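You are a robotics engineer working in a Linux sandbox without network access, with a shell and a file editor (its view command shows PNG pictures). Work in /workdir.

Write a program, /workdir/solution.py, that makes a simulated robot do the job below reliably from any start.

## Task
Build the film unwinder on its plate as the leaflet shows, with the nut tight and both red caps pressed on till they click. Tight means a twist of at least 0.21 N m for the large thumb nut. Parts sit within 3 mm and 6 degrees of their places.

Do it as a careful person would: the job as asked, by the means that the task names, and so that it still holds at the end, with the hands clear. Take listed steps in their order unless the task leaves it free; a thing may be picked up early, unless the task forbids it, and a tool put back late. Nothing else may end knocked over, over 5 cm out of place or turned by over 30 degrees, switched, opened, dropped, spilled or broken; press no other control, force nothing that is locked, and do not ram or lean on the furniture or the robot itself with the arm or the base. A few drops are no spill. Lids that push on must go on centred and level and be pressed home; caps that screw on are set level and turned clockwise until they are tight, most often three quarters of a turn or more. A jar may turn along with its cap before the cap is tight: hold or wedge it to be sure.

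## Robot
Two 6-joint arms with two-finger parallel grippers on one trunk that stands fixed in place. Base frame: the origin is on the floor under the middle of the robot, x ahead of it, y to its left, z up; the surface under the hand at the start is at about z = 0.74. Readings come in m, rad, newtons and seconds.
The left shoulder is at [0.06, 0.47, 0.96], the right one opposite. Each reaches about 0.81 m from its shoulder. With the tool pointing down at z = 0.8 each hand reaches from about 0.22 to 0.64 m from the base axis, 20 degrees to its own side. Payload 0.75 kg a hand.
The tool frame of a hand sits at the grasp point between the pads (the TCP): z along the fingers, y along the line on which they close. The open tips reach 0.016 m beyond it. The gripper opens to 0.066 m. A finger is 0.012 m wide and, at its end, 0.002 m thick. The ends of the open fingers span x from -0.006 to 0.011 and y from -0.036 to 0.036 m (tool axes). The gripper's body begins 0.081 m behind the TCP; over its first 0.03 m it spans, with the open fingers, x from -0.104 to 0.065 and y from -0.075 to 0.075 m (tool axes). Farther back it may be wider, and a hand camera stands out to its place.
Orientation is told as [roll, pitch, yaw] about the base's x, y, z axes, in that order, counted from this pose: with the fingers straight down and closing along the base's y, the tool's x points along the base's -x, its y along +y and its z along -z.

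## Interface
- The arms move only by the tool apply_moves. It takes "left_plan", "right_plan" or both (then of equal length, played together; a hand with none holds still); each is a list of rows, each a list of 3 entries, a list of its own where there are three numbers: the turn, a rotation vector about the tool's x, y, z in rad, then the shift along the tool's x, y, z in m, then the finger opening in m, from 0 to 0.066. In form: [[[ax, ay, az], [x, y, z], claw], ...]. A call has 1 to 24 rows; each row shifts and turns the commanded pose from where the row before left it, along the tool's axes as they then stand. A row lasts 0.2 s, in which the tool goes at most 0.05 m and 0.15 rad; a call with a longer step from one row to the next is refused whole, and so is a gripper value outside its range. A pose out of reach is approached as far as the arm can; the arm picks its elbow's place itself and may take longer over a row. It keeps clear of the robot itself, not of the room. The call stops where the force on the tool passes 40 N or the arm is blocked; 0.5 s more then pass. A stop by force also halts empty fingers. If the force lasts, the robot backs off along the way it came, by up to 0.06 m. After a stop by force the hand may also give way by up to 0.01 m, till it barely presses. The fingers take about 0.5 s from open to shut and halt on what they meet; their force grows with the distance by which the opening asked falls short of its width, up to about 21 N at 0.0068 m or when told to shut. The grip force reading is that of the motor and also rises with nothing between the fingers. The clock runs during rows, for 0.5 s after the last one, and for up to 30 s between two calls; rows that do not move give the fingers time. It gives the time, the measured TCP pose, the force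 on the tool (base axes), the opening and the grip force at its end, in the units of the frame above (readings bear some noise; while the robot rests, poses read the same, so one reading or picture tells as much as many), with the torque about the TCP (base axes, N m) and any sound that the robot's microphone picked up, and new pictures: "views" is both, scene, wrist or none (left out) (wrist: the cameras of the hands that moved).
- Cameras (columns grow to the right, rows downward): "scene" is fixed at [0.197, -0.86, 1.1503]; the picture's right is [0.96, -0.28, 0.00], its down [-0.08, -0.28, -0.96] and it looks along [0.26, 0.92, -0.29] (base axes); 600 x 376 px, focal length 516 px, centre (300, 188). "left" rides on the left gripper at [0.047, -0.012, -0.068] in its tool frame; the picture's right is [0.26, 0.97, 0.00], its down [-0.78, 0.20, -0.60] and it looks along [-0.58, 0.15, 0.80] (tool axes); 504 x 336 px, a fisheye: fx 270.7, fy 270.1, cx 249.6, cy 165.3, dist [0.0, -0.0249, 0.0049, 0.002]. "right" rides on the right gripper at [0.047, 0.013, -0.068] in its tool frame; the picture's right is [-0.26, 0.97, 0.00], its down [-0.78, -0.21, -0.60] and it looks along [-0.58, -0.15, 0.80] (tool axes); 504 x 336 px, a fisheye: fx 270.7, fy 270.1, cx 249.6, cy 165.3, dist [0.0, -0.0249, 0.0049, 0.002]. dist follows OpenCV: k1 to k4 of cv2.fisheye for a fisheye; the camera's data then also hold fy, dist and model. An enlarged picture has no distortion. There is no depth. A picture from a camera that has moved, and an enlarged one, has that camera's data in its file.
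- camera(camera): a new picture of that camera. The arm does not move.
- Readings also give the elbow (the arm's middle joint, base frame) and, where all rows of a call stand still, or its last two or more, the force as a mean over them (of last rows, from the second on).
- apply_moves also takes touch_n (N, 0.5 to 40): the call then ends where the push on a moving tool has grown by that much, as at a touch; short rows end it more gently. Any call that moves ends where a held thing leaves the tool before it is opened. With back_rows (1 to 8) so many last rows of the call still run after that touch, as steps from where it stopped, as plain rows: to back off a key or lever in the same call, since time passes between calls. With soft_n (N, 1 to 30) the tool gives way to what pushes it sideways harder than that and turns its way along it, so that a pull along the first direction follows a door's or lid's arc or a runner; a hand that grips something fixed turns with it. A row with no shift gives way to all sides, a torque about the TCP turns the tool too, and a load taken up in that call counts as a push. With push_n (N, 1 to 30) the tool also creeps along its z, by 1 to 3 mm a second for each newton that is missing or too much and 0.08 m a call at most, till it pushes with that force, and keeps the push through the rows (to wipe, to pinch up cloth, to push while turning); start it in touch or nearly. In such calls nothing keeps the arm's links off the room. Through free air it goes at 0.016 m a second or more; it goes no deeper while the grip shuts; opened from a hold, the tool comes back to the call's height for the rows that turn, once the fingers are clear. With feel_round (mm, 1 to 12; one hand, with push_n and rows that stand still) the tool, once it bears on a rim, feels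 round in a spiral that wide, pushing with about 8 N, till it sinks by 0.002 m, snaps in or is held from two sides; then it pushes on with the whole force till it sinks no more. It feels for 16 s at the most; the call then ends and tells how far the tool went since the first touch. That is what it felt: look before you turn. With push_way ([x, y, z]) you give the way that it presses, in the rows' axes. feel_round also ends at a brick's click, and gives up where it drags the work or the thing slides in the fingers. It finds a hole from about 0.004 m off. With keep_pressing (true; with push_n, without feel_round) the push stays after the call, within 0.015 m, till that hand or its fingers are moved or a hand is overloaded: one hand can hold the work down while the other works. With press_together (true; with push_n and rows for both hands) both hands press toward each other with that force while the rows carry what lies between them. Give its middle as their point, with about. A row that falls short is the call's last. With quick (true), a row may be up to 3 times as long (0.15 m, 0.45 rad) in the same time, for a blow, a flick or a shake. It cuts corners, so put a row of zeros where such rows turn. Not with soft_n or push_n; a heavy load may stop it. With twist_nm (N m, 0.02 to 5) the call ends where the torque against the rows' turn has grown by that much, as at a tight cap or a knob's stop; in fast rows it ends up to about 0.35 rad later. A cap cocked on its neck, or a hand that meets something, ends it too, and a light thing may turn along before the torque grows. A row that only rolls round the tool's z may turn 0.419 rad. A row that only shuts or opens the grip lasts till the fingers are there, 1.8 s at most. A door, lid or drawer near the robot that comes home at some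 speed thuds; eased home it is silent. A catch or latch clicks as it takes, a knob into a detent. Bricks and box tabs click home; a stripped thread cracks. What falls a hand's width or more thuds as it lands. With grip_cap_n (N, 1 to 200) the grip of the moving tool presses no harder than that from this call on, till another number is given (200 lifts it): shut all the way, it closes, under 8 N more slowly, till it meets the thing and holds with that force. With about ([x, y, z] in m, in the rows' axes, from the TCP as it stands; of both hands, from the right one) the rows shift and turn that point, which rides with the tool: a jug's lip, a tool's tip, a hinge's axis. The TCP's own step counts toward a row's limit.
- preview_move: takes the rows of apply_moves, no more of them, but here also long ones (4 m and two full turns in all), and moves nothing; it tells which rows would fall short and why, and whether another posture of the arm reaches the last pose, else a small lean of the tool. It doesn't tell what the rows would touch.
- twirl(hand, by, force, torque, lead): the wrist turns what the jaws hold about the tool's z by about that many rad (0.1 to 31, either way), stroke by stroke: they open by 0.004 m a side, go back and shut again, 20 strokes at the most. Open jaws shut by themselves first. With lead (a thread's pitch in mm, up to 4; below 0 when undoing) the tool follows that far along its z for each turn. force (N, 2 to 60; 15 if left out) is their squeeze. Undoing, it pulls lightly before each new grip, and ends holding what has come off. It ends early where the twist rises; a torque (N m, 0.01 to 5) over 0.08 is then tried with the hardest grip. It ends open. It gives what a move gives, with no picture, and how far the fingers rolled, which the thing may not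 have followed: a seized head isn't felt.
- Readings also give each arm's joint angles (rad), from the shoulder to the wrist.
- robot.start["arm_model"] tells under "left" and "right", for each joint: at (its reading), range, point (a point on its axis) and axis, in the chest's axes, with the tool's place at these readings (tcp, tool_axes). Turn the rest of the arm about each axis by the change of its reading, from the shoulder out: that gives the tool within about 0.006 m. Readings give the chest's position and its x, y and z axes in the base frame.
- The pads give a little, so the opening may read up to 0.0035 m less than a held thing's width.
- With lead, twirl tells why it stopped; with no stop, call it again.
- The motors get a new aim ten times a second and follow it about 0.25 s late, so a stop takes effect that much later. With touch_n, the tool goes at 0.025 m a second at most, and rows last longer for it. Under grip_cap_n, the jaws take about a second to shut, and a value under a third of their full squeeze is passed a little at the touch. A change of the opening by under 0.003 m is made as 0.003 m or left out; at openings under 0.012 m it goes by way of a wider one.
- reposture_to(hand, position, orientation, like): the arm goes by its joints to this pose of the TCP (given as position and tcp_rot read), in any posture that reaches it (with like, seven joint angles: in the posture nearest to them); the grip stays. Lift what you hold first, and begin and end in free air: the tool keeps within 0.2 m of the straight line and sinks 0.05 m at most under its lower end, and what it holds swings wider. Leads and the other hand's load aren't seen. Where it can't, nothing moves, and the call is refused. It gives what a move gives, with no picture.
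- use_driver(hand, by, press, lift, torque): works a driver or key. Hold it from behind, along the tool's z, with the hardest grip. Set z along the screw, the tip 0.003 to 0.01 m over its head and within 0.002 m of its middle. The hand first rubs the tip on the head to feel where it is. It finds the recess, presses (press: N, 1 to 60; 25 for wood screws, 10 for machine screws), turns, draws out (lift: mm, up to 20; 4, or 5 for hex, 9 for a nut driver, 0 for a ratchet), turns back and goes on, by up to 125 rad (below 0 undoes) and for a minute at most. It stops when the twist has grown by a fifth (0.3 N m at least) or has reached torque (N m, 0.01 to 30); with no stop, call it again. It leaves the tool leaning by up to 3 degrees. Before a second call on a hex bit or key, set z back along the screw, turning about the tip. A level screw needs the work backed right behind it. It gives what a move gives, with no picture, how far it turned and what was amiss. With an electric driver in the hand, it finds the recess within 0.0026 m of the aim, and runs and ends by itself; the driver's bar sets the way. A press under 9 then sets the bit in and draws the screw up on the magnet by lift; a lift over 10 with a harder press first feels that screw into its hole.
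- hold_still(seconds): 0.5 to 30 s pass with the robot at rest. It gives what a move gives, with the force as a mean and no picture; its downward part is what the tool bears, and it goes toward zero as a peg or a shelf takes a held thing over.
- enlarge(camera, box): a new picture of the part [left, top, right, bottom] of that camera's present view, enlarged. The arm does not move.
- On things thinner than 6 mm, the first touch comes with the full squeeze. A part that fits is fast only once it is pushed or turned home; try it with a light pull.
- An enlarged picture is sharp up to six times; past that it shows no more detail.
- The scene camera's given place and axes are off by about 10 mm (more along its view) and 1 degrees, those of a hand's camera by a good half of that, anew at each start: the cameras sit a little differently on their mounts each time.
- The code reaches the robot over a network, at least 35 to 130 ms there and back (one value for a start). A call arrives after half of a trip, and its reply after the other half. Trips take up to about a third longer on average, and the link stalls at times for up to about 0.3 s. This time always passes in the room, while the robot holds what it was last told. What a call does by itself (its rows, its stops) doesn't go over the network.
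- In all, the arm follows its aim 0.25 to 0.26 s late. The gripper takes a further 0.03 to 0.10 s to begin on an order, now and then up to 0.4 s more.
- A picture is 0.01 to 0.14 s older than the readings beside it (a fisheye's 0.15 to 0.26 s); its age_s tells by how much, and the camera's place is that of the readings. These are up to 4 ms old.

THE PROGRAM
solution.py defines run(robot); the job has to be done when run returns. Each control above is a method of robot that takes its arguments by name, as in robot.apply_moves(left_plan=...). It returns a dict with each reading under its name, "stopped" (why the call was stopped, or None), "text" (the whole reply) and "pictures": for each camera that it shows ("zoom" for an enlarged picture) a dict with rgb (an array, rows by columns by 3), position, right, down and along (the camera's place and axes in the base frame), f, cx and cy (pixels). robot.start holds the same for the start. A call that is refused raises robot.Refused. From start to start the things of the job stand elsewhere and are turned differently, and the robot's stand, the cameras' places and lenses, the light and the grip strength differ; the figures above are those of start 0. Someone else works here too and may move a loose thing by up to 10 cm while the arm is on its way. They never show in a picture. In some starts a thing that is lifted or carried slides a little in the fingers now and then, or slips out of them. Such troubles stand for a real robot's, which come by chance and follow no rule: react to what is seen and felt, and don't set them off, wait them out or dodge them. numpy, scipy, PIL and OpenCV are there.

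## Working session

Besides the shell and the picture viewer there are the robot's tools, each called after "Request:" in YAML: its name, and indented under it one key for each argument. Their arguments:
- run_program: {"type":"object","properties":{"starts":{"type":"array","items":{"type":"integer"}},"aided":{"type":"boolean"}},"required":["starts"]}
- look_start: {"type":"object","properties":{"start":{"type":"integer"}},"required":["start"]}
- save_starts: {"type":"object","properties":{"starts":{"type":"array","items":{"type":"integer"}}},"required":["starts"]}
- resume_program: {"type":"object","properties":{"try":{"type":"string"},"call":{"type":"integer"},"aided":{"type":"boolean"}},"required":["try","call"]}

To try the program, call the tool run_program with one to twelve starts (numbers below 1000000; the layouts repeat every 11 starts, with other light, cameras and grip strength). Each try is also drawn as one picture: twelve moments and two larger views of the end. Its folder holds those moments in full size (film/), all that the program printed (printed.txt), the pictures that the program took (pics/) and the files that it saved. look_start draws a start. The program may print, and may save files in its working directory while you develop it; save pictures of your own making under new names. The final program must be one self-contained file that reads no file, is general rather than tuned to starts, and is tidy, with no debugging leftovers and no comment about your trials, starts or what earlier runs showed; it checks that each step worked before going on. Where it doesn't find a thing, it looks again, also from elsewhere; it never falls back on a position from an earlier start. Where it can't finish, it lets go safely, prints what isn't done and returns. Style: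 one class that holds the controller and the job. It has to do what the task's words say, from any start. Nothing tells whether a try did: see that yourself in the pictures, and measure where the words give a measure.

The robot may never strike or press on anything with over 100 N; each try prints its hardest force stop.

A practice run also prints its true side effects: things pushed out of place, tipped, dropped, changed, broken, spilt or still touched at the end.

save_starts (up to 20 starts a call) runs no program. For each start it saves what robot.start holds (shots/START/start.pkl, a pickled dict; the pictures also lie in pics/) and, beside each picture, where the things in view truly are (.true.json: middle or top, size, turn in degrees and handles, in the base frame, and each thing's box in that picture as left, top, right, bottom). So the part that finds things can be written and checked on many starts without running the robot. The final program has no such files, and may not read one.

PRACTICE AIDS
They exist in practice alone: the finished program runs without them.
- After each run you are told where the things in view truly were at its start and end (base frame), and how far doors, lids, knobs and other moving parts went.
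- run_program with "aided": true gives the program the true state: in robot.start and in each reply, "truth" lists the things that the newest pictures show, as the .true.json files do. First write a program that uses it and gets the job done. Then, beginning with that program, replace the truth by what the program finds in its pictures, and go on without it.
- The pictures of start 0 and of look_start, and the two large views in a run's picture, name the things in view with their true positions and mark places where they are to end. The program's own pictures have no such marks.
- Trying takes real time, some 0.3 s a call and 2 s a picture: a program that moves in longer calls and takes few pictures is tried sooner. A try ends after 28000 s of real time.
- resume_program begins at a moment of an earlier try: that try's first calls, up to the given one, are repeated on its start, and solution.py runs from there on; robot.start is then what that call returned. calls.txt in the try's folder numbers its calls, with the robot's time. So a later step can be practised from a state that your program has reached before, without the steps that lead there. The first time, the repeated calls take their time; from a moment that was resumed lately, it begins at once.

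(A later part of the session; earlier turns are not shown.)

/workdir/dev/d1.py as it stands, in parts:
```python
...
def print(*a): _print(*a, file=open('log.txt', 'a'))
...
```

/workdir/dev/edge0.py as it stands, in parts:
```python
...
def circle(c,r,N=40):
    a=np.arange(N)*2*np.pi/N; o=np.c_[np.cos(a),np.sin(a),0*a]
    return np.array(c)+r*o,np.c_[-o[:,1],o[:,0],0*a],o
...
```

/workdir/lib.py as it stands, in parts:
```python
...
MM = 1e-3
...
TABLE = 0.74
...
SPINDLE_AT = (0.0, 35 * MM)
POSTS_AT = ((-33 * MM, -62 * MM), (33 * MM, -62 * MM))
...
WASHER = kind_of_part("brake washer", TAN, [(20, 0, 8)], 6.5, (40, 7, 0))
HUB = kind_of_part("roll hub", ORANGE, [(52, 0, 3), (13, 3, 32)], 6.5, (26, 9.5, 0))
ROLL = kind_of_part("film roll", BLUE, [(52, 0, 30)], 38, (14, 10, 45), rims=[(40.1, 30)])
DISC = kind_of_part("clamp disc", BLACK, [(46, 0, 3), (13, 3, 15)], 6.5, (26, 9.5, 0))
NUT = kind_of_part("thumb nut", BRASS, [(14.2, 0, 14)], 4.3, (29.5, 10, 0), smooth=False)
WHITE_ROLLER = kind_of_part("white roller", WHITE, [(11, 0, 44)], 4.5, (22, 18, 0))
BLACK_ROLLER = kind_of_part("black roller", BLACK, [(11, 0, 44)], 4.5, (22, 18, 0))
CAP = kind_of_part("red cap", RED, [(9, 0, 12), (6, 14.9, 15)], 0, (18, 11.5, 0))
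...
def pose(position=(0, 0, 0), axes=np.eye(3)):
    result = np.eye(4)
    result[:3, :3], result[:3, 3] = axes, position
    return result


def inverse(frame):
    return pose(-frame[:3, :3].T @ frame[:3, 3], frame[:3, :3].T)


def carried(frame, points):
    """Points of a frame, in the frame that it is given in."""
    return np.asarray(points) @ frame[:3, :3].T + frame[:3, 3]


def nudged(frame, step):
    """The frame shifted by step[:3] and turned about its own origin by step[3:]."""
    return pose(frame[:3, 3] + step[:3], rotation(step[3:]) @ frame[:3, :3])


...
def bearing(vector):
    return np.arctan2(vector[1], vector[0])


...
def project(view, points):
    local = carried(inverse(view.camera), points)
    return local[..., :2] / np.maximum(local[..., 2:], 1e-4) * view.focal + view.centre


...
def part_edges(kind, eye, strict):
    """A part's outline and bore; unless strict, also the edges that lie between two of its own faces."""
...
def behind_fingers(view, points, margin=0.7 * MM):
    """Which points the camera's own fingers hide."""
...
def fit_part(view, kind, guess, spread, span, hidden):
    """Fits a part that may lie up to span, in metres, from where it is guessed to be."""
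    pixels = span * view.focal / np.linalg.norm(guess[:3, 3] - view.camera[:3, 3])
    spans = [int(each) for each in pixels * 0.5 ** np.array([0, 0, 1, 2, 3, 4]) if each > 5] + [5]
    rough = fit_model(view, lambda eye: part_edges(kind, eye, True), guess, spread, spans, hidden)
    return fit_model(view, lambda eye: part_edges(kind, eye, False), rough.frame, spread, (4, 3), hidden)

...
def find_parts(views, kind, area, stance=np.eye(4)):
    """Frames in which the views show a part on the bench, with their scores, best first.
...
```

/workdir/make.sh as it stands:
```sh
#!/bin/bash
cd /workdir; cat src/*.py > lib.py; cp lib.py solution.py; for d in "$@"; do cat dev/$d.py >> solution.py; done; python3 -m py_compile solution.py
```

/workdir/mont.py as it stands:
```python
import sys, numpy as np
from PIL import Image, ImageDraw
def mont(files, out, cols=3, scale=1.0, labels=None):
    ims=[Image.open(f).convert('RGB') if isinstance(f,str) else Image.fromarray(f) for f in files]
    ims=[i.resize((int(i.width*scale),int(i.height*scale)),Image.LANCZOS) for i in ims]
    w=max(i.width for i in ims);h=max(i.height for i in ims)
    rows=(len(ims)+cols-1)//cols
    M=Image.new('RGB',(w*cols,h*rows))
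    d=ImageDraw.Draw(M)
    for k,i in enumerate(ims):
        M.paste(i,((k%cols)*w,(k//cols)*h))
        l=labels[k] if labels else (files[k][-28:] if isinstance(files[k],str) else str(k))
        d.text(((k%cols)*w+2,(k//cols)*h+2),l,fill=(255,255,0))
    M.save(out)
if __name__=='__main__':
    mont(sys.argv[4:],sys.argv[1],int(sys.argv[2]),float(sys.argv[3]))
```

```bash
cd /workdir && cat > dev/t_fit.py <<'E'
import sys; sys.path.insert(0,'/workdir')
import pickle, numpy as np, cv2, glob, time
from lib import *
from mont import mont
np.set_printoptions(linewidth=200,suppress=True,precision=1)
K={'brake washer':WASHER,'roll hub':HUB,'guard film roll':ROLL,'clamp disc':DISC,'large thumb nut':NUT,'white guide roller':WHITE_ROLLER,'black guide roller':BLACK_ROLLER,'red end cap':CAP}
rng=np.random.default_rng(0)
def draw(v,k,fr):
    im=np.uint8(v.image).copy()
    for pts,*_ in part_edges(k,carried(inverse(fr),v.camera[:3,3]),False):
        for p in project(v,carried(fr,pts)): cv2.circle(im,tuple(np.int32(p)),2,(0,255,0),-1)
    return im
res={n:[] for n in K}; ims={n:[] for n in K}
for f in sorted(glob.glob('runs/00[89]_*/views.pkl')):
  views,plate,s,truth=pickle.load(open(f,'rb'))
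  if plate is None: continue
  for v in views:
    if v.tag not in K: continue
    v.image=np.float32(v.image); k=K[v.tag]
    c=find_parts([v],k,(v.truth['centre'][0]-.09,v.truth['centre'][0]+.09,v.truth['centre'][1]-.09,v.truth['centre'][1]+.09))
    P=c[0][1] if c else pose((*v.truth['centre'][:2],TABLE))
    out=[];t=time.time()
    for d in ([0,0],[3,3],[-4,2],[1,-4]):
        g=nudged(P,np.r_[np.array(d)*MM,0,0,0,0])
        fit=fit_part(v,k,g,[.01,.01,.003,.015,.015,.001],.007,lambda p:behind_fingers(v,p))
        out.append(np.r_[(fit.frame[:3,3]-(*v.truth['centre'][:2],TABLE))*1e3,fit.share*100,fit.count,fit.frame[:2,2]*1e3])
    out=np.array(out); res[v.tag].append(f"{f[9:16]} sc {c[0][0] if c else 0:.2f} d {(P[:2,3]-v.truth['centre'][:2])*1e3} {out[0]} spread {np.ptp(out[:,:4],axis=0)} t{(time.time()-t)/4:.2f}")
    ims[v.tag].append(cv2.resize(draw(v,k,fit.frame),(300,300),interpolation=cv2.INTER_AREA))
for n in K: print(n); print('\n'.join(res[n]))
mont([i for n in K for i in ims[n][1:7]],'v/a.png',6,1)
E
./make.sh d1 && python3 dev/t_fit.py
```

```text
brake washer
start0/ sc 1.00 d [ 4. -6.] [  3.3  -5.8   2.4  99.1 110.   -2.4   0.8] spread [0. 0. 0. 0.] t0.02
start3/ sc 1.00 d [ 6. -6.] [  2.1  -9.7   0.6 100.   70.    0.7   1.3] spread [0. 0. 0. 0.] t0.02
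start13 sc 1.00 d [8. 2.] [  7.7   1.1   0.3  85.  102.    0.5  -3.8] spread [0. 0. 0. 0.] t0.02
start15 sc 0.85 d [2. 2.] [  0.1   3.1  -2.3  96.7 116.   -2.1   0.2] spread [0. 0. 0. 0.] t0.03
start16 sc 1.00 d [2. 6.] [  3.3   5.   -2.2  99.2 119.   -3.2  -1.7] spread [0.  0.  0.  0.8] t0.02
start17 sc 0.87 d [-2.  4.] [  0.    4.1   0.1  85.  102.   -3.6  -0.2] spread [0. 0. 0. 0.] t0.02
start18 sc 0.99 d [8. 0.] [  7.6   1.   -1.6  99.2 119.   -1.2   2.5] spread [0. 0. 0. 0.] t0.02
start19 sc 1.00 d [4. 0.] [  4.5  -0.9   0.1  96.7 116.   -1.5   1.1] spread [0.  0.  0.  0.8] t0.02
start20 sc 1.00 d [6. 2.] [  6.5   1.7   0.5  97.5 117.   -1.3   1. ] spread [0. 0. 0. 0.] t0.02
start21 sc 1.00 d [ 6. -6.] [  5.1  -6.3  -0.7  94.2 113.   -1.5  -1.4] spread [0.  0.  0.  0.8] t0.02
roll hub
start0/ sc 1.00 d [ 2. -2.] [  2.4  -2.    1.4  99.2 127.    1.9   2.1] spread [0. 0. 0. 0.] t0.02
start3/ sc 1.00 d [ 2. -4.] [  1.9  -3.4   0.2 100.  128.    4.2  -0.8] spread [0. 0. 0. 0.] t0.02
start13 sc 1.00 d [6. 0.] [  4.9  -0.2   0.2 100.  128.    3.8  -0.1] spread [0. 0. 0. 0.] t0.02
start15 sc 1.00 d [2. 2.] [  2.5   2.3  -1.5 100.  128.    5.6   3.8] spread [0. 0. 0. 0.] t0.02
start16 sc 1.00 d [4. 4.] [  4.7   3.8  -1.4  99.2 127.    3.5   2.3] spread [0. 0. 0. 0.] t0.02
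start17 sc 1.00 d [0. 4.] [  0.5   3.5  -0.1  99.2 126.    3.    2.1] spread [0. 0. 0. 0.] t0.02
start18 sc 1.00 d [6. 4.] [  5.9   3.6  -1.5  99.2 126.   -1.4   2.7] spread [0.  0.  0.  0.8] t0.02
start19 sc 1.00 d [4. 0.] [  4.7   0.5   0.1 100.  128.    1.8   2.2] spread [0. 0. 0. 0.] t0.02
start20 sc 1.00 d [8. 2.] [  7.3   0.9   0.6  98.4 126.   -0.1   2.6] spread [0. 0. 0. 0.] t0.02
start21 sc 0.99 d [ 4. -2.] [  4.8  -2.9  -1.  100.  128.    3.1  -1.1] spread [0. 0. 0. 0.] t0.02
guard film roll
start0/ sc 0.60 d [16. -6.] [  4.5  -3.7   0.9  92.6 126.    0.7   0.7] spread [0. 0. 0. 0.] t0.02
start3/ sc 0.74 d [ 2. -4.] [  4.2  -5.5  -1.2  77.7 143.   -0.7  -3.8] spread [0.  0.  0.  0.5] t0.02
start13 sc 0.78 d [18. -4.] [  7.5  -1.9  -1.   78.3 123.    2.2   0.2] spread [0. 0. 0. 0.] t0.02
start15 sc 0.79 d [10.  0.] [ -0.7   2.3  -1.2  93.  147.   11.1 -12.1] spread [0.  0.  0.  0.6] t0.02
start16 sc 0.73 d [14.  0.] [  1.8   1.2  -0.6  94.8 127.    3.7   2.8] spread [0. 0. 0. 0.] t0.02
start17 sc 0.67 d [8. 2.] [ -3.7   5.3   0.   88.1 119.   -1.7  -3.9] spread [0. 0. 0. 0.] t0.02
start18 sc 0.65 d [20.  0.] [  7.7   0.1  -0.1  93.1 122.    3.3   0.8] spread [0.  0.  0.  1.5] t0.02
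start19 sc 0.85 d [84. 30.] [85.5 28.   0.  94.6 88.  -7.   3.4] spread [0.  0.  0.  1.1] t0.02
start20 sc 0.68 d [20. -2.] [  6.2   1.    0.6  92.5 124.    2.3  -0.9] spread [0.  0.  0.  0.7] t0.02
start21 sc 0.86 d [ 36. -52.] [ 37.7 -52.4  -2.4  84.1 138.    0.2   2. ] spread [0.  0.  0.  0.6] t0.02
clamp disc
start0/ sc 1.00 d [ 4. -2.] [  4.1  -1.4   1.9  95.3 122.    0.6  -0.1] spread [0. 0. 0. 0.] t0.02
start3/ sc 1.00 d [ 2. -2.] [  2.8  -2.2   0.8 100.  128.    0.5  -4.1] spread [0. 0. 0. 0.] t0.02
start13 sc 1.00 d [ 8. -4.] [  8.8  -3.4  -0.9  85.9 110.   -3.8   3.5] spread [0.  0.  0.  0.8] t0.02
start15 sc 0.99 d [40. 50.] [ 40.1  49.8  -2.1  84.4 108.   -1.4   1.4] spread [0. 0. 0. 0.] t0.02
start16 sc 1.00 d [4. 4.] [  4.1   4.5  -1.7  94.5 121.   -0.8  -1.5] spread [0. 0. 0. 0.] t0.02
start17 sc 1.00 d [0. 4.] [ -0.6   4.7   0.  100.  128.    0.8  -0.5] spread [0. 0. 0. 0.] t0.02
start18 sc 1.00 d [ 6. -2.] [  6.   -0.3   0.8  94.5 121.   -2.3   5.7] spread [0. 0. 0. 0.] t0.02
start19 sc 1.00 d [4. 2.] [  4.7   1.5   0.1  97.7 125.   -0.7   1.3] spread [0. 0. 0. 0.] t0.02
start20 sc 1.00 d [8. 2.] [  7.2   1.4   0.3 100.  128.   -3.5   0.7] spread [0. 0. 0. 0.] t0.02
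start21 sc 1.00 d [ 6. -2.] [  5.7  -2.3  -1.2  91.4 117.   -2.8  -2.5] spread [0. 0. 0. 0.] t0.02
large thumb nut
start0/ sc 1.00 d [ 4. -2.] [  3.2  -3.2   2.5 100.   72.   -0.1   0.5] spread [0. 0. 0. 0.] t0.02
start3/ sc 1.00 d [ 2. -8.] [  0.7  -8.6   0.3 100.   72.   -0.3   0.3] spread [0. 0. 0. 0.] t0.02
start13 sc 0.99 d [ 6. -4.] [  4.   -4.3   0.5 100.   72.    2.3   1.8] spread [0. 0. 0. 0.] t0.02
start15 sc 0.99 d [4. 2.] [  1.9   2.5   1.3 100.   72.   -1.9   0.1] spread [0. 0. 0. 0.] t0.02
start16 sc 0.99 d [4. 4.] [  3.3   2.7   1.1 100.   72.   -1.1   0.6] spread [0. 0. 0. 0.] t0.02
start17 sc 0.96 d [4. 4.] [  0.6   4.6   2.3 100.   72.    1.1   2. ] spread [0. 0. 0. 0.] t0.02
start18 sc 0.99 d [8. 2.] [  6.7   1.2   0.2 100.   72.   -1.5  -4.5] spread [0. 0. 0. 0.] t0.02
start19 sc 0.99 d [ 6. -2.] [  4.3  -2.7   1.9 100.   72.    1.6   3.2] spread [0. 0. 0. 0.] t0.02
start20 sc 0.98 d [8. 2.] [  5.7   1.2   1.7 100.   72.    0.9   1.8] spread [0. 0. 0. 0.] t0.02
start21 sc 0.96 d [ 6. -6.] [  6.2  -4.4  -0.5 100.   72.    0.7   1.6] spread [0. 0. 0. 0.] t0.02
white guide roller
start0/ sc 1.00 d [ 2. -6.] [  3.1  -6.8   2.7 100.  144.    0.    1. ] spread [0. 0. 0. 0.] t0.03
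start3/ sc 1.00 d [ -2. -10.] [ -0.4  -9.5  -0.7 100.  144.    1.8   0.1] spread [0. 0. 0. 0.] t0.03
start13 sc 0.97 d [ 6. -2.] [  6.9  -0.1   0.7 100.  144.    2.3  -1.6] spread [0. 0. 0. 0.] t0.02
start15 sc 0.99 d [-2.  2.] [  0.1   3.1   0.4  99.3 143.   -2.   -0.5] spread [0. 0. 0. 0.] t0.02
start16 sc 0.98 d [4. 2.] [  5.9   2.8  -1.2 100.  144.   -1.2  -0.4] spread [0. 0. 0. 0.] t0.03
start17 sc 0.96 d [-2.  4.] [  0.7   4.    0.4  93.8 135.    0.6   2.7] spread [0. 0. 0. 0.] t0.03
start18 sc 0.98 d [4. 0.] [  5.5   0.9   0.2 100.  144.   -2.6  -0.5] spread [0. 0. 0. 0.] t0.02
start19 sc 0.94 d [2. 2.] [  5.1  -0.4   0.4  94.4 136.   -2.   -0.4] spread [0. 0. 0. 0.] t0.03
start20 sc 0.99 d [6. 2.] [  7.8   1.5   1.2 100.  144.   -0.    0.9] spread [0. 0. 0. 0.] t0.03
start21 sc 0.96 d [ 4. -2.] [  5.5  -0.7  -0.5  94.4 136.    0.2  -0.4] spread [0.  0.  0.  0.7] t0.02
black guide roller
start0/ sc 1.00 d [ 2. -4.] [  2.5  -4.7   1.7  99.3 143.    1.3   0.2] spread [0. 0. 0. 0.] t0.02
start3/ sc 0.99 d [-0. -6.] [  1.6  -6.7  -0.1  99.3 143.    2.3  -1.5] spread [0. 0. 0. 0.] t0.03
start13 sc 0.97 d [ 4. -2.] [  6.6  -0.5   0.1  99.3 143.    2.7  -1.3] spread [0. 0. 0. 0.] t0.03
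start15 sc 0.95 d [0. 2.] [  2.2   2.9   1.   98.6 142.   -2.5   0.2] spread [0. 0. 0. 0.] t0.03
start16 sc 0.89 d [2. 2.] [  3.8   4.6  -0.9  99.3 143.   -0.3  -1.6] spread [0. 0. 0. 0.] t0.02
start17 sc 0.88 d [2. 0.] [ -3.    6.2   0.7  99.2 126.    0.4  -2.5] spread [0. 0. 0. 0.] t0.03
start18 sc 0.97 d [6. 0.] [  7.5   0.6  -0.4  98.6 142.    2.    2.1] spread [0. 0. 0. 0.] t0.03
start19 sc 0.99 d [ 2. -2.] [  4.1  -2.1   0.9  97.9 141.    0.1   1. ] spread [0. 0. 0. 0.] t0.03
start20 sc 0.97 d [4. 2.] [  6.6   1.7   1.2 100.  144.    0.9   0.7] spread [0. 0. 0. 0.] t0.03
start21 sc 0.94 d [ 2. -6.] [  5.3  -5.1  -1.6  98.6 142.    0.4  -1. ] spread [0. 0. 0. 0.] t0.02
red end cap
start0/ sc 1.00 d [ 2. -6.] [  2.5  -5.1   1.8  95.5 126.    2.4  -0.8] spread [0.  0.  0.  1.5] t0.02
start0/ sc 1.00 d [12. -4.] [  4.5  -5.9   3.3  99.  103.    0.8   2.1] spread [0. 0. 0. 1.] t0.02
start3/ sc 1.00 d [ 6. -8.] [  5.1  -7.1   0.8  93.2 123.   -0.3   1.5] spread [0.  0.  0.  0.8] t0.02
start3/ sc 1.00 d [ 4. -8.] [  4.8  -7.1   0.7  93.2 123.    0.3   1. ] spread [0.  0.  0.  0.8] t0.02
start13 sc 1.00 d [ 6. -8.] [  6.2  -7.2  -0.   98.5 130.    0.4   3.9] spread [0. 0. 0. 0.] t0.02
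start13 sc 1.00 d [ 6. -6.] [  7.   -6.3   0.1  99.2 131.   -0.    4. ] spread [0. 0. 0. 0.] t0.02
start15 sc 1.00 d [2. 2.] [  3.5   2.4  -0.7  94.7 125.    0.4   0.2] spread [0. 0. 0. 0.] t0.03
start15 sc 1.00 d [2. 2.] [  3.4   2.4   0.   90.9 120.   -2.3  -0.3] spread [0. 0. 0. 0.] t0.03
start16 sc 1.00 d [4. 4.] [  3.6   4.4  -1.   92.4 122.    0.6  -1.4] spread [0. 0. 0. 0.] t0.03
start16 sc 1.00 d [4. 2.] [  5.4   2.6  -1.4  89.4 118.    0.8   1.3] spread [0. 0. 0. 0.] t0.02
start17 sc 1.00 d [-0.  4.] [ -0.5   4.8   0.4  98.5 130.    2.4   2. ] spread [0. 0. 0. 0.] t0.03
start17 sc 1.00 d [0. 4.] [  0.1   5.1   1.4  97.  128.   -0.5   2. ] spread [0. 0. 0. 0.] t0.03
start18 sc 1.00 d [4. 2.] [  5.8   2.5  -1.4  98.5 130.   -2.1   0.8] spread [0. 0. 0. 0.] t0.02
start18 sc 1.00 d [ 6. -0.] [  6.5   1.4  -0.7  97.7 129.   -2.7  -0.3] spread [0.  0.  0.  0.8] t0.03
start19 sc 1.00 d [4. 0.] [  4.9  -0.9   0.6  95.5 126.   -1.5  -3.7] spread [0.  0.  0.  1.5] t0.03
start19 sc 1.00 d [ 6. -2.] [  5.   -1.9   1.7  95.5 126.    1.8   2.8] spread [0. 0. 0. 0.] t0.02
start20 sc 1.00 d [6. 2.] [  6.    1.8   1.3  99.2 131.    1.8  -0.1] spread [0.  0.  0.  0.8] t0.03
start20 sc 1.00 d [8. 2.] [  7.5   1.9   1.1  96.2 127.    0.7   0.1] spread [0. 0. 0. 0.] t0.03
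start21 sc 1.00 d [ 6. -2.] [  7.4  -3.1  -1.4  93.9 124.    0.    0.5] spread [0. 0. 0. 0.] t0.03
start21 sc 1.00 d [ 6. -2.] [  6.2  -1.2  -0.7  94.7 125.    0.3  -1.4] spread [0. 0. 0. 0.] t0.03
```

View /workdir/v/a.png

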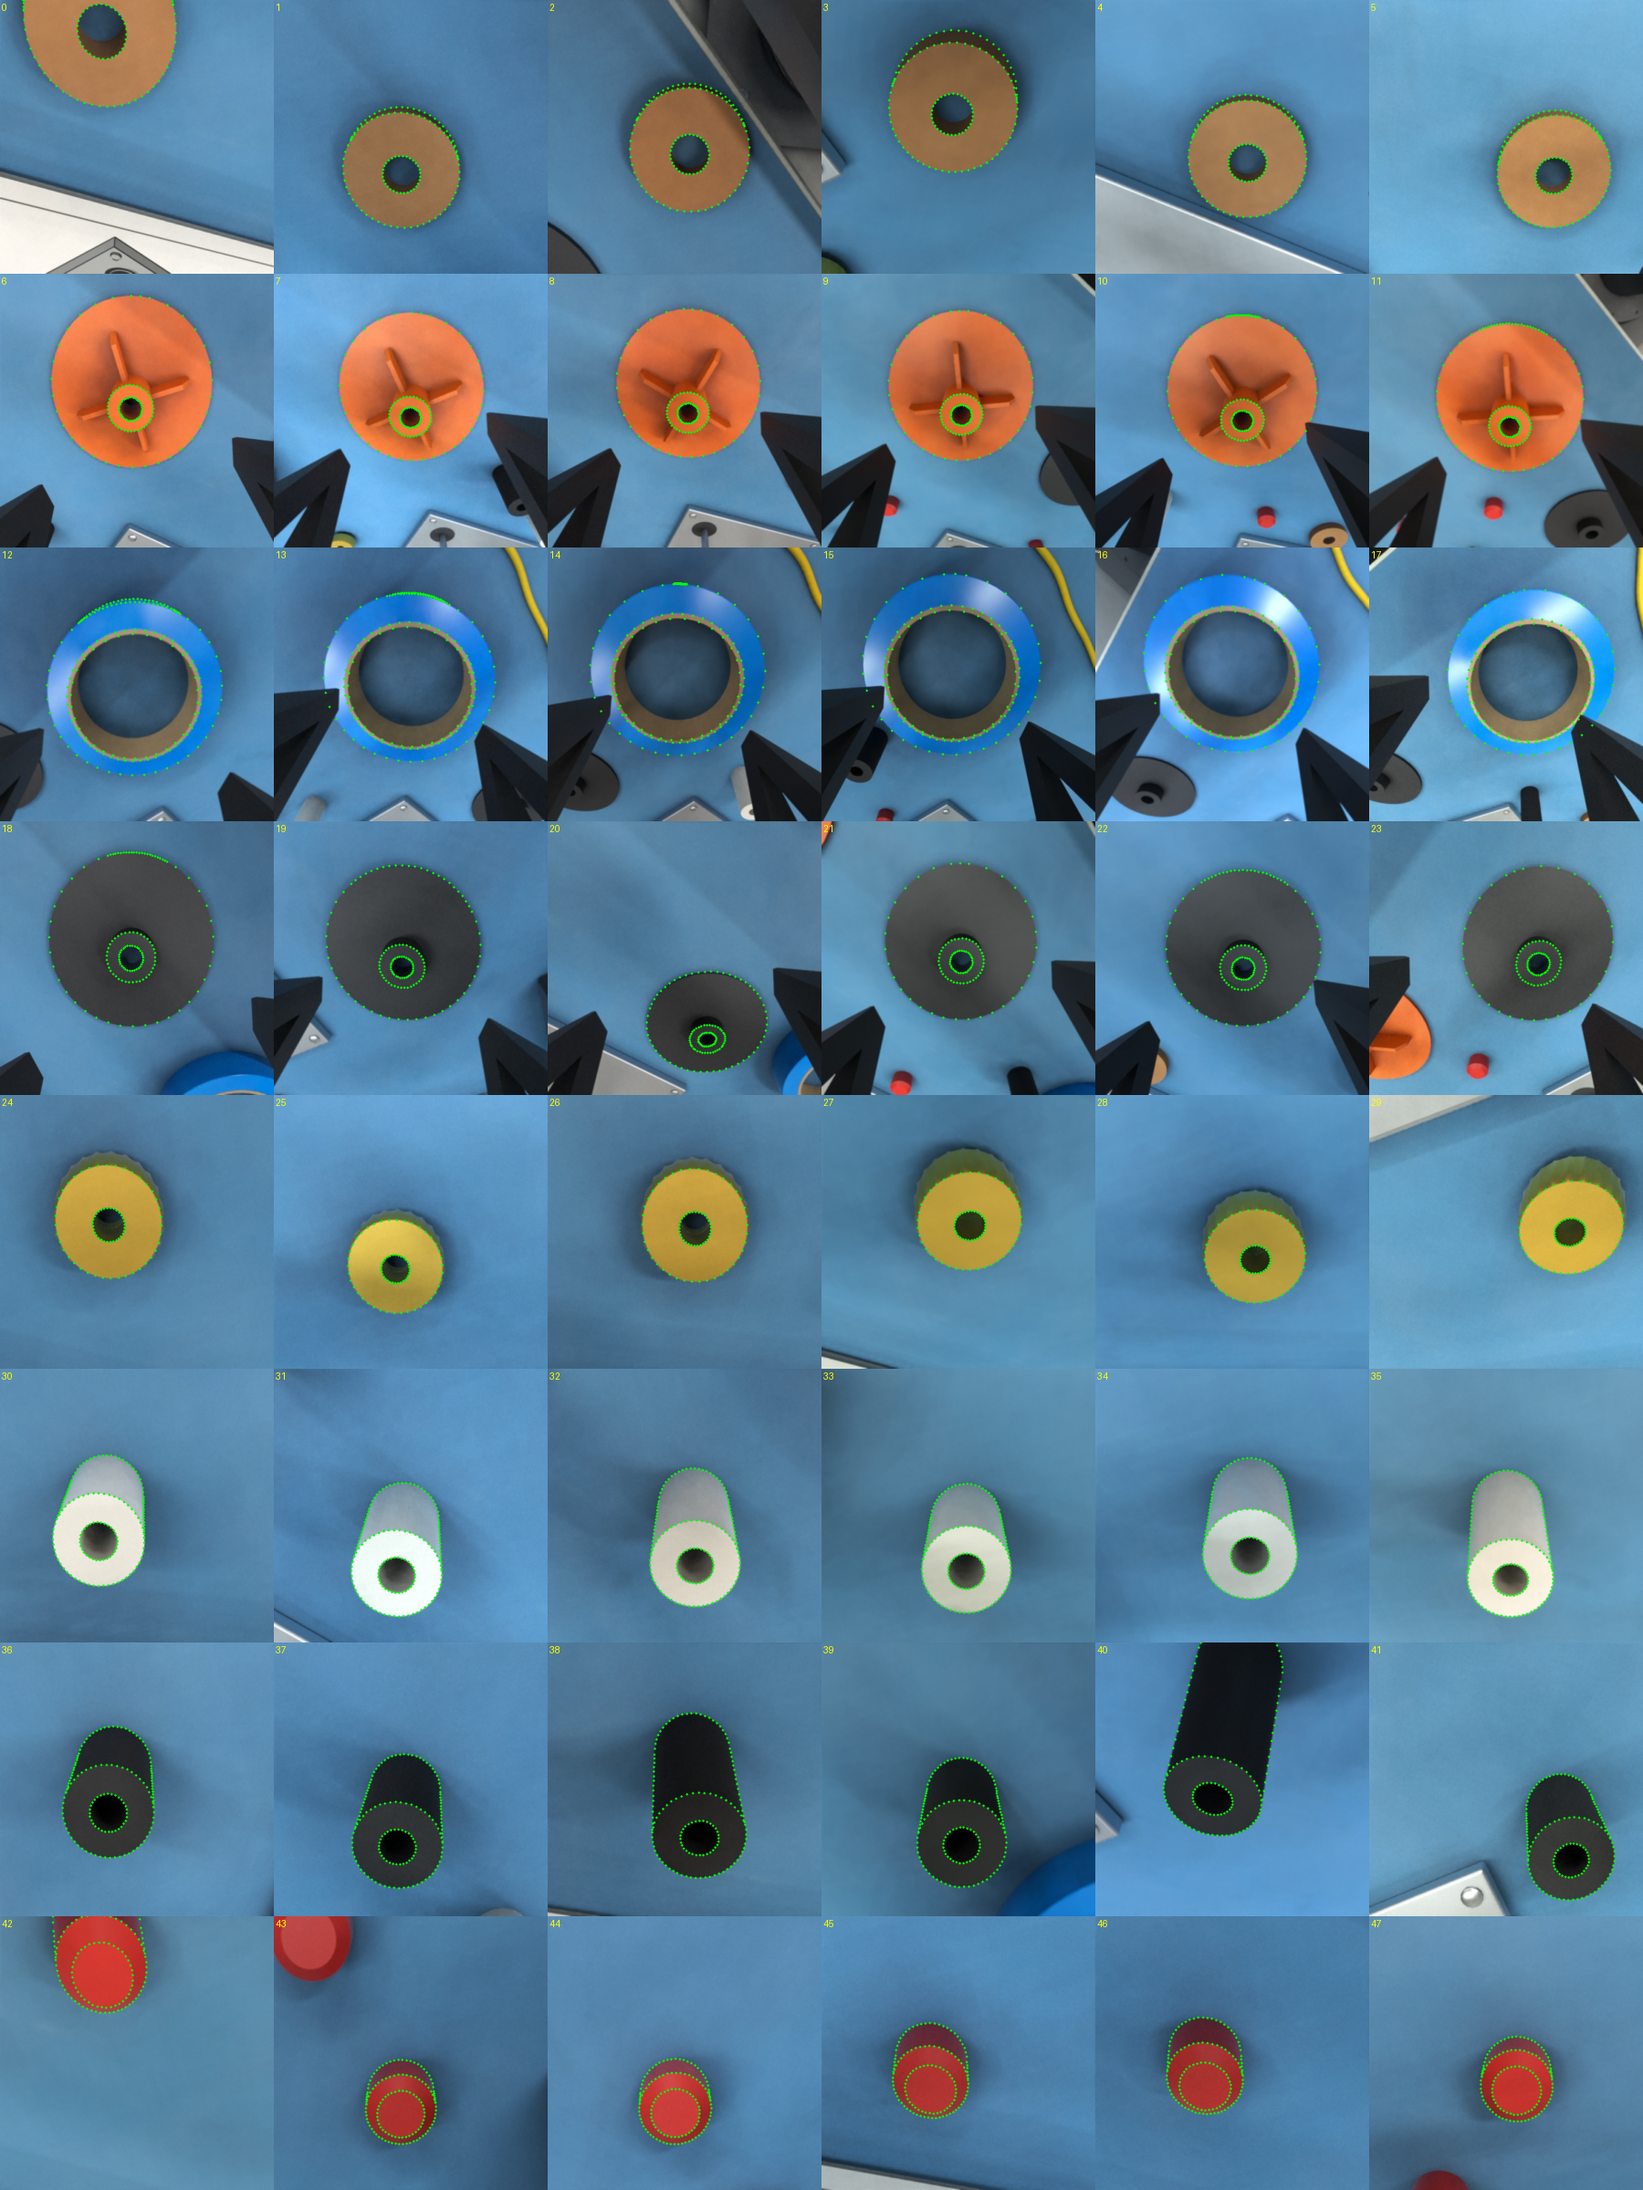

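```bash
cd /workdir
python3 - <<'E'
import pickle,numpy as np
from lib import *
np.set_printoptions(linewidth=200,suppress=True,precision=3)
L,arms=pickle.load(open('runs/008_start0/log.pkl','rb'))
for a in arms.values(): print(a.limits.T, a.shoulder, np.linalg.norm(np.diff(a.points,axis=0),axis=1)); print(a.points)
import glob
for f in sorted(glob.glob('runs/00[89]_*/views.pkl')):
  views,plate,s,truth=pickle.load(open(f,'rb'))
  if plate is None: continue
  print(f[5:16],views[0].image.shape,views[0].focal,plate[:2,3],round(bearing(plate[:3,0]),2),[np.array([np.linalg.norm((carried(plate,(*p,0))-a.shoulder)[:2]) for a in arms.values()]) for p in (SPINDLE_AT,*POSTS_AT)])
E
cat runs/011_start0/calls.txt | head -5; ls runs/011_start0; cat dev/p2.py
```

```text
1 2.2 s apply_moves
2 3.5 s apply_moves
3 4.3 s apply_moves
4 5.1 s apply_moves
5 5.9 s apply_moves
calls.txt
film
film.png
log.pkl
log.txt
pics
printed.txt
solution.py

import pickle
np.set_printoptions(linewidth=200, suppress=True, precision=1)
UnwinderBuilder.setup = lambda self: None
def run(robot):
    b = UnwinderBuilder(robot); out = open('log.txt', 'w'); LOG = []
    def P(*a): print(*a, file=out, flush=True)
    L, R = b.arms.values()
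    def rec(tag):
        F = np.r_[b.reading['right_wrist_force'], b.reading['right_moment']]; t, a, p = forward(R, R.angles)
        LOG.append((tag, R.aim - R.angles, jacobian(a, p, t[:3, 3]).T @ F, F)); P(tag, t[:3, 3] * 1e3, 'lead', (R.aim - R.angles) * 1e3, F[:3], F[3:] * 100, b.reading['stopped'])
    def g(h, l, z): return holding(np.array([.002, 0, .016]), tool_axes(h, l), (.385, -.19, z))
    for h, l in ((.7, 0), (.7, .35), (0, .3)):
        b.glide(R, [g(h, l, .86)], opening=0); b.glide(R, [g(h, l, .76)])
        for i in range(22):
            b.correct(R, np.r_[0, 0, -.003, 0, 0, 0], (0, 0, .016)); rec('down')
            if b.reading['right_wrist_force'][2] > 22: break
        a0 = R.aim.copy()
        for j, d in ((0, .02), (3, .05), (4, .03), (2, .015)):
            for s in (1, -1): b.send(R, [a0 + s * d * np.eye(6)[j]] * 2); rec(f'j{j}')
        b.send(R, [a0]); b.send(R, [R.angles]); R.way[:] = 0
        b.glide(R, [g(h, l, .86)]); rec('up')
    t0 = b.reading['clock']
    b.reading = robot.reposture_to(hand='right', position=[.4, -.2, .9], orientation=[0, -.2, .5], like=b.reading['right_joint angles']); b.read_joints(R)
    R.aim = solve_joints(lambda a: forward(R, a), pose((.4, -.2, .9), rotation([0, 0, .5]) @ rotation([0, -.2, 0]) @ DOWNWARD), R.angles); rec('repost'); P(b.reading['clock'] - t0, b.reading['text'][-300:])
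    for z in (.85, .8, .9): b.glide(R, [g(.7, 0, z)]); rec('after')
    pickle.dump(LOG, open('log.pkl', 'wb'))Traceback (most recent call last):
  File "<stdin>", line 4, in <module>
FileNotFoundError: [Errno 2] No such file or directory: 'runs/008_start0/log.pkl'
```

```bash
cd /workdir && python3 - <<'E'
import pickle,numpy as np,glob
from lib import *
np.set_printoptions(linewidth=200,suppress=True,precision=3)
L,arms=pickle.load(open('runs/009_start15/log.pkl','rb'))
for a in arms.values(): print(a.limits.T, a.shoulder, np.linalg.norm(np.diff(a.points,axis=0),axis=1)); print(a.points)
for f in sorted(glob.glob('runs/00[89]_*/views.pkl')):
  views,plate,s,truth=pickle.load(open(f,'rb'))
  if plate is None: continue
  print(f[5:16],views[0].image.shape,round(views[0].focal),plate[:2,3],round(bearing(plate[:3,0]),2),[np.array([np.linalg.norm((carried(plate,(*p,0))-a.shoulder)[:2]) for a in arms.values()]) for p in (SPINDLE_AT,*POSTS_AT)])
E
```

```text
[[-3.054 -1.815  0.035 -3.054 -1.833 -3.054]
 [ 3.054  1.222  3.107  3.054  2.199  3.054]] [0.06 0.47 0.96] [0.048 0.306 0.2   0.1   0.105]
[[0.06  0.47  0.912]
 [0.06  0.47  0.96 ]
 [0.191 0.27  1.151]
 [0.3   0.104 1.169]
 [0.355 0.02  1.179]
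 [0.354 0.022 1.074]]
[[-3.054 -1.815  0.035 -3.054 -1.833 -3.054]
 [ 3.054  1.222  3.107  3.054  2.199  3.054]] [ 0.06 -0.47  0.96] [0.048 0.306 0.2   0.1   0.105]
[[ 0.06  -0.47   0.912]
 [ 0.06  -0.47   0.96 ]
 [ 0.072 -0.465  1.266]
 [ 0.255 -0.396  1.224]
 [ 0.346 -0.362  1.203]
 [ 0.345 -0.362  1.098]]
008_start0/ (504, 504, 3) 263 [ 0.484 -0.109] -0.01 [array([0.69, 0.58]), array([0.751, 0.491]), array([0.787, 0.545])]
008_start3/ (504, 504, 3) 263 [ 0.482 -0.061] -0.0 [array([0.652, 0.613]), array([0.709, 0.521]), array([0.748, 0.572])]
009_start13 (504, 504, 3) 263 [ 0.487 -0.109] -0.01 [array([0.692, 0.583]), array([0.752, 0.494]), array([0.789, 0.548])]
009_start15 (504, 504, 3) 263 [ 0.481 -0.152] 0.01 [array([0.723, 0.549]), array([0.788, 0.466]), array([0.822, 0.522])]
009_start16 (504, 504, 3) 263 [ 0.484 -0.102] 0.0 [array([0.684, 0.585]), array([0.745, 0.497]), array([0.782, 0.551])]
009_start17 (504, 504, 3) 263 [ 0.53 -0.15] 0.01 [array([0.75 , 0.588]), array([0.811, 0.507]), array([0.848, 0.565])]
009_start18 (504, 504, 3) 263 [0.536 0.046] -0.01 [array([0.615, 0.728]), array([0.657, 0.634]), array([0.704, 0.681])]
009_start19 (504, 504, 3) 263 [ 0.485 -0.106] -0.0 [array([0.688, 0.583]), array([0.749, 0.494]), array([0.785, 0.548])]
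009_start20 (504, 504, 3) 263 [ 0.536 -0.053] 0.0 [array([0.682, 0.656]), array([0.735, 0.568]), array([0.776, 0.621])]
009_start21 (504, 504, 3) 263 [ 0.536 -0.11 ] -0.01 [array([0.724, 0.619]), array([0.779, 0.534]), array([0.819, 0.589])]
```

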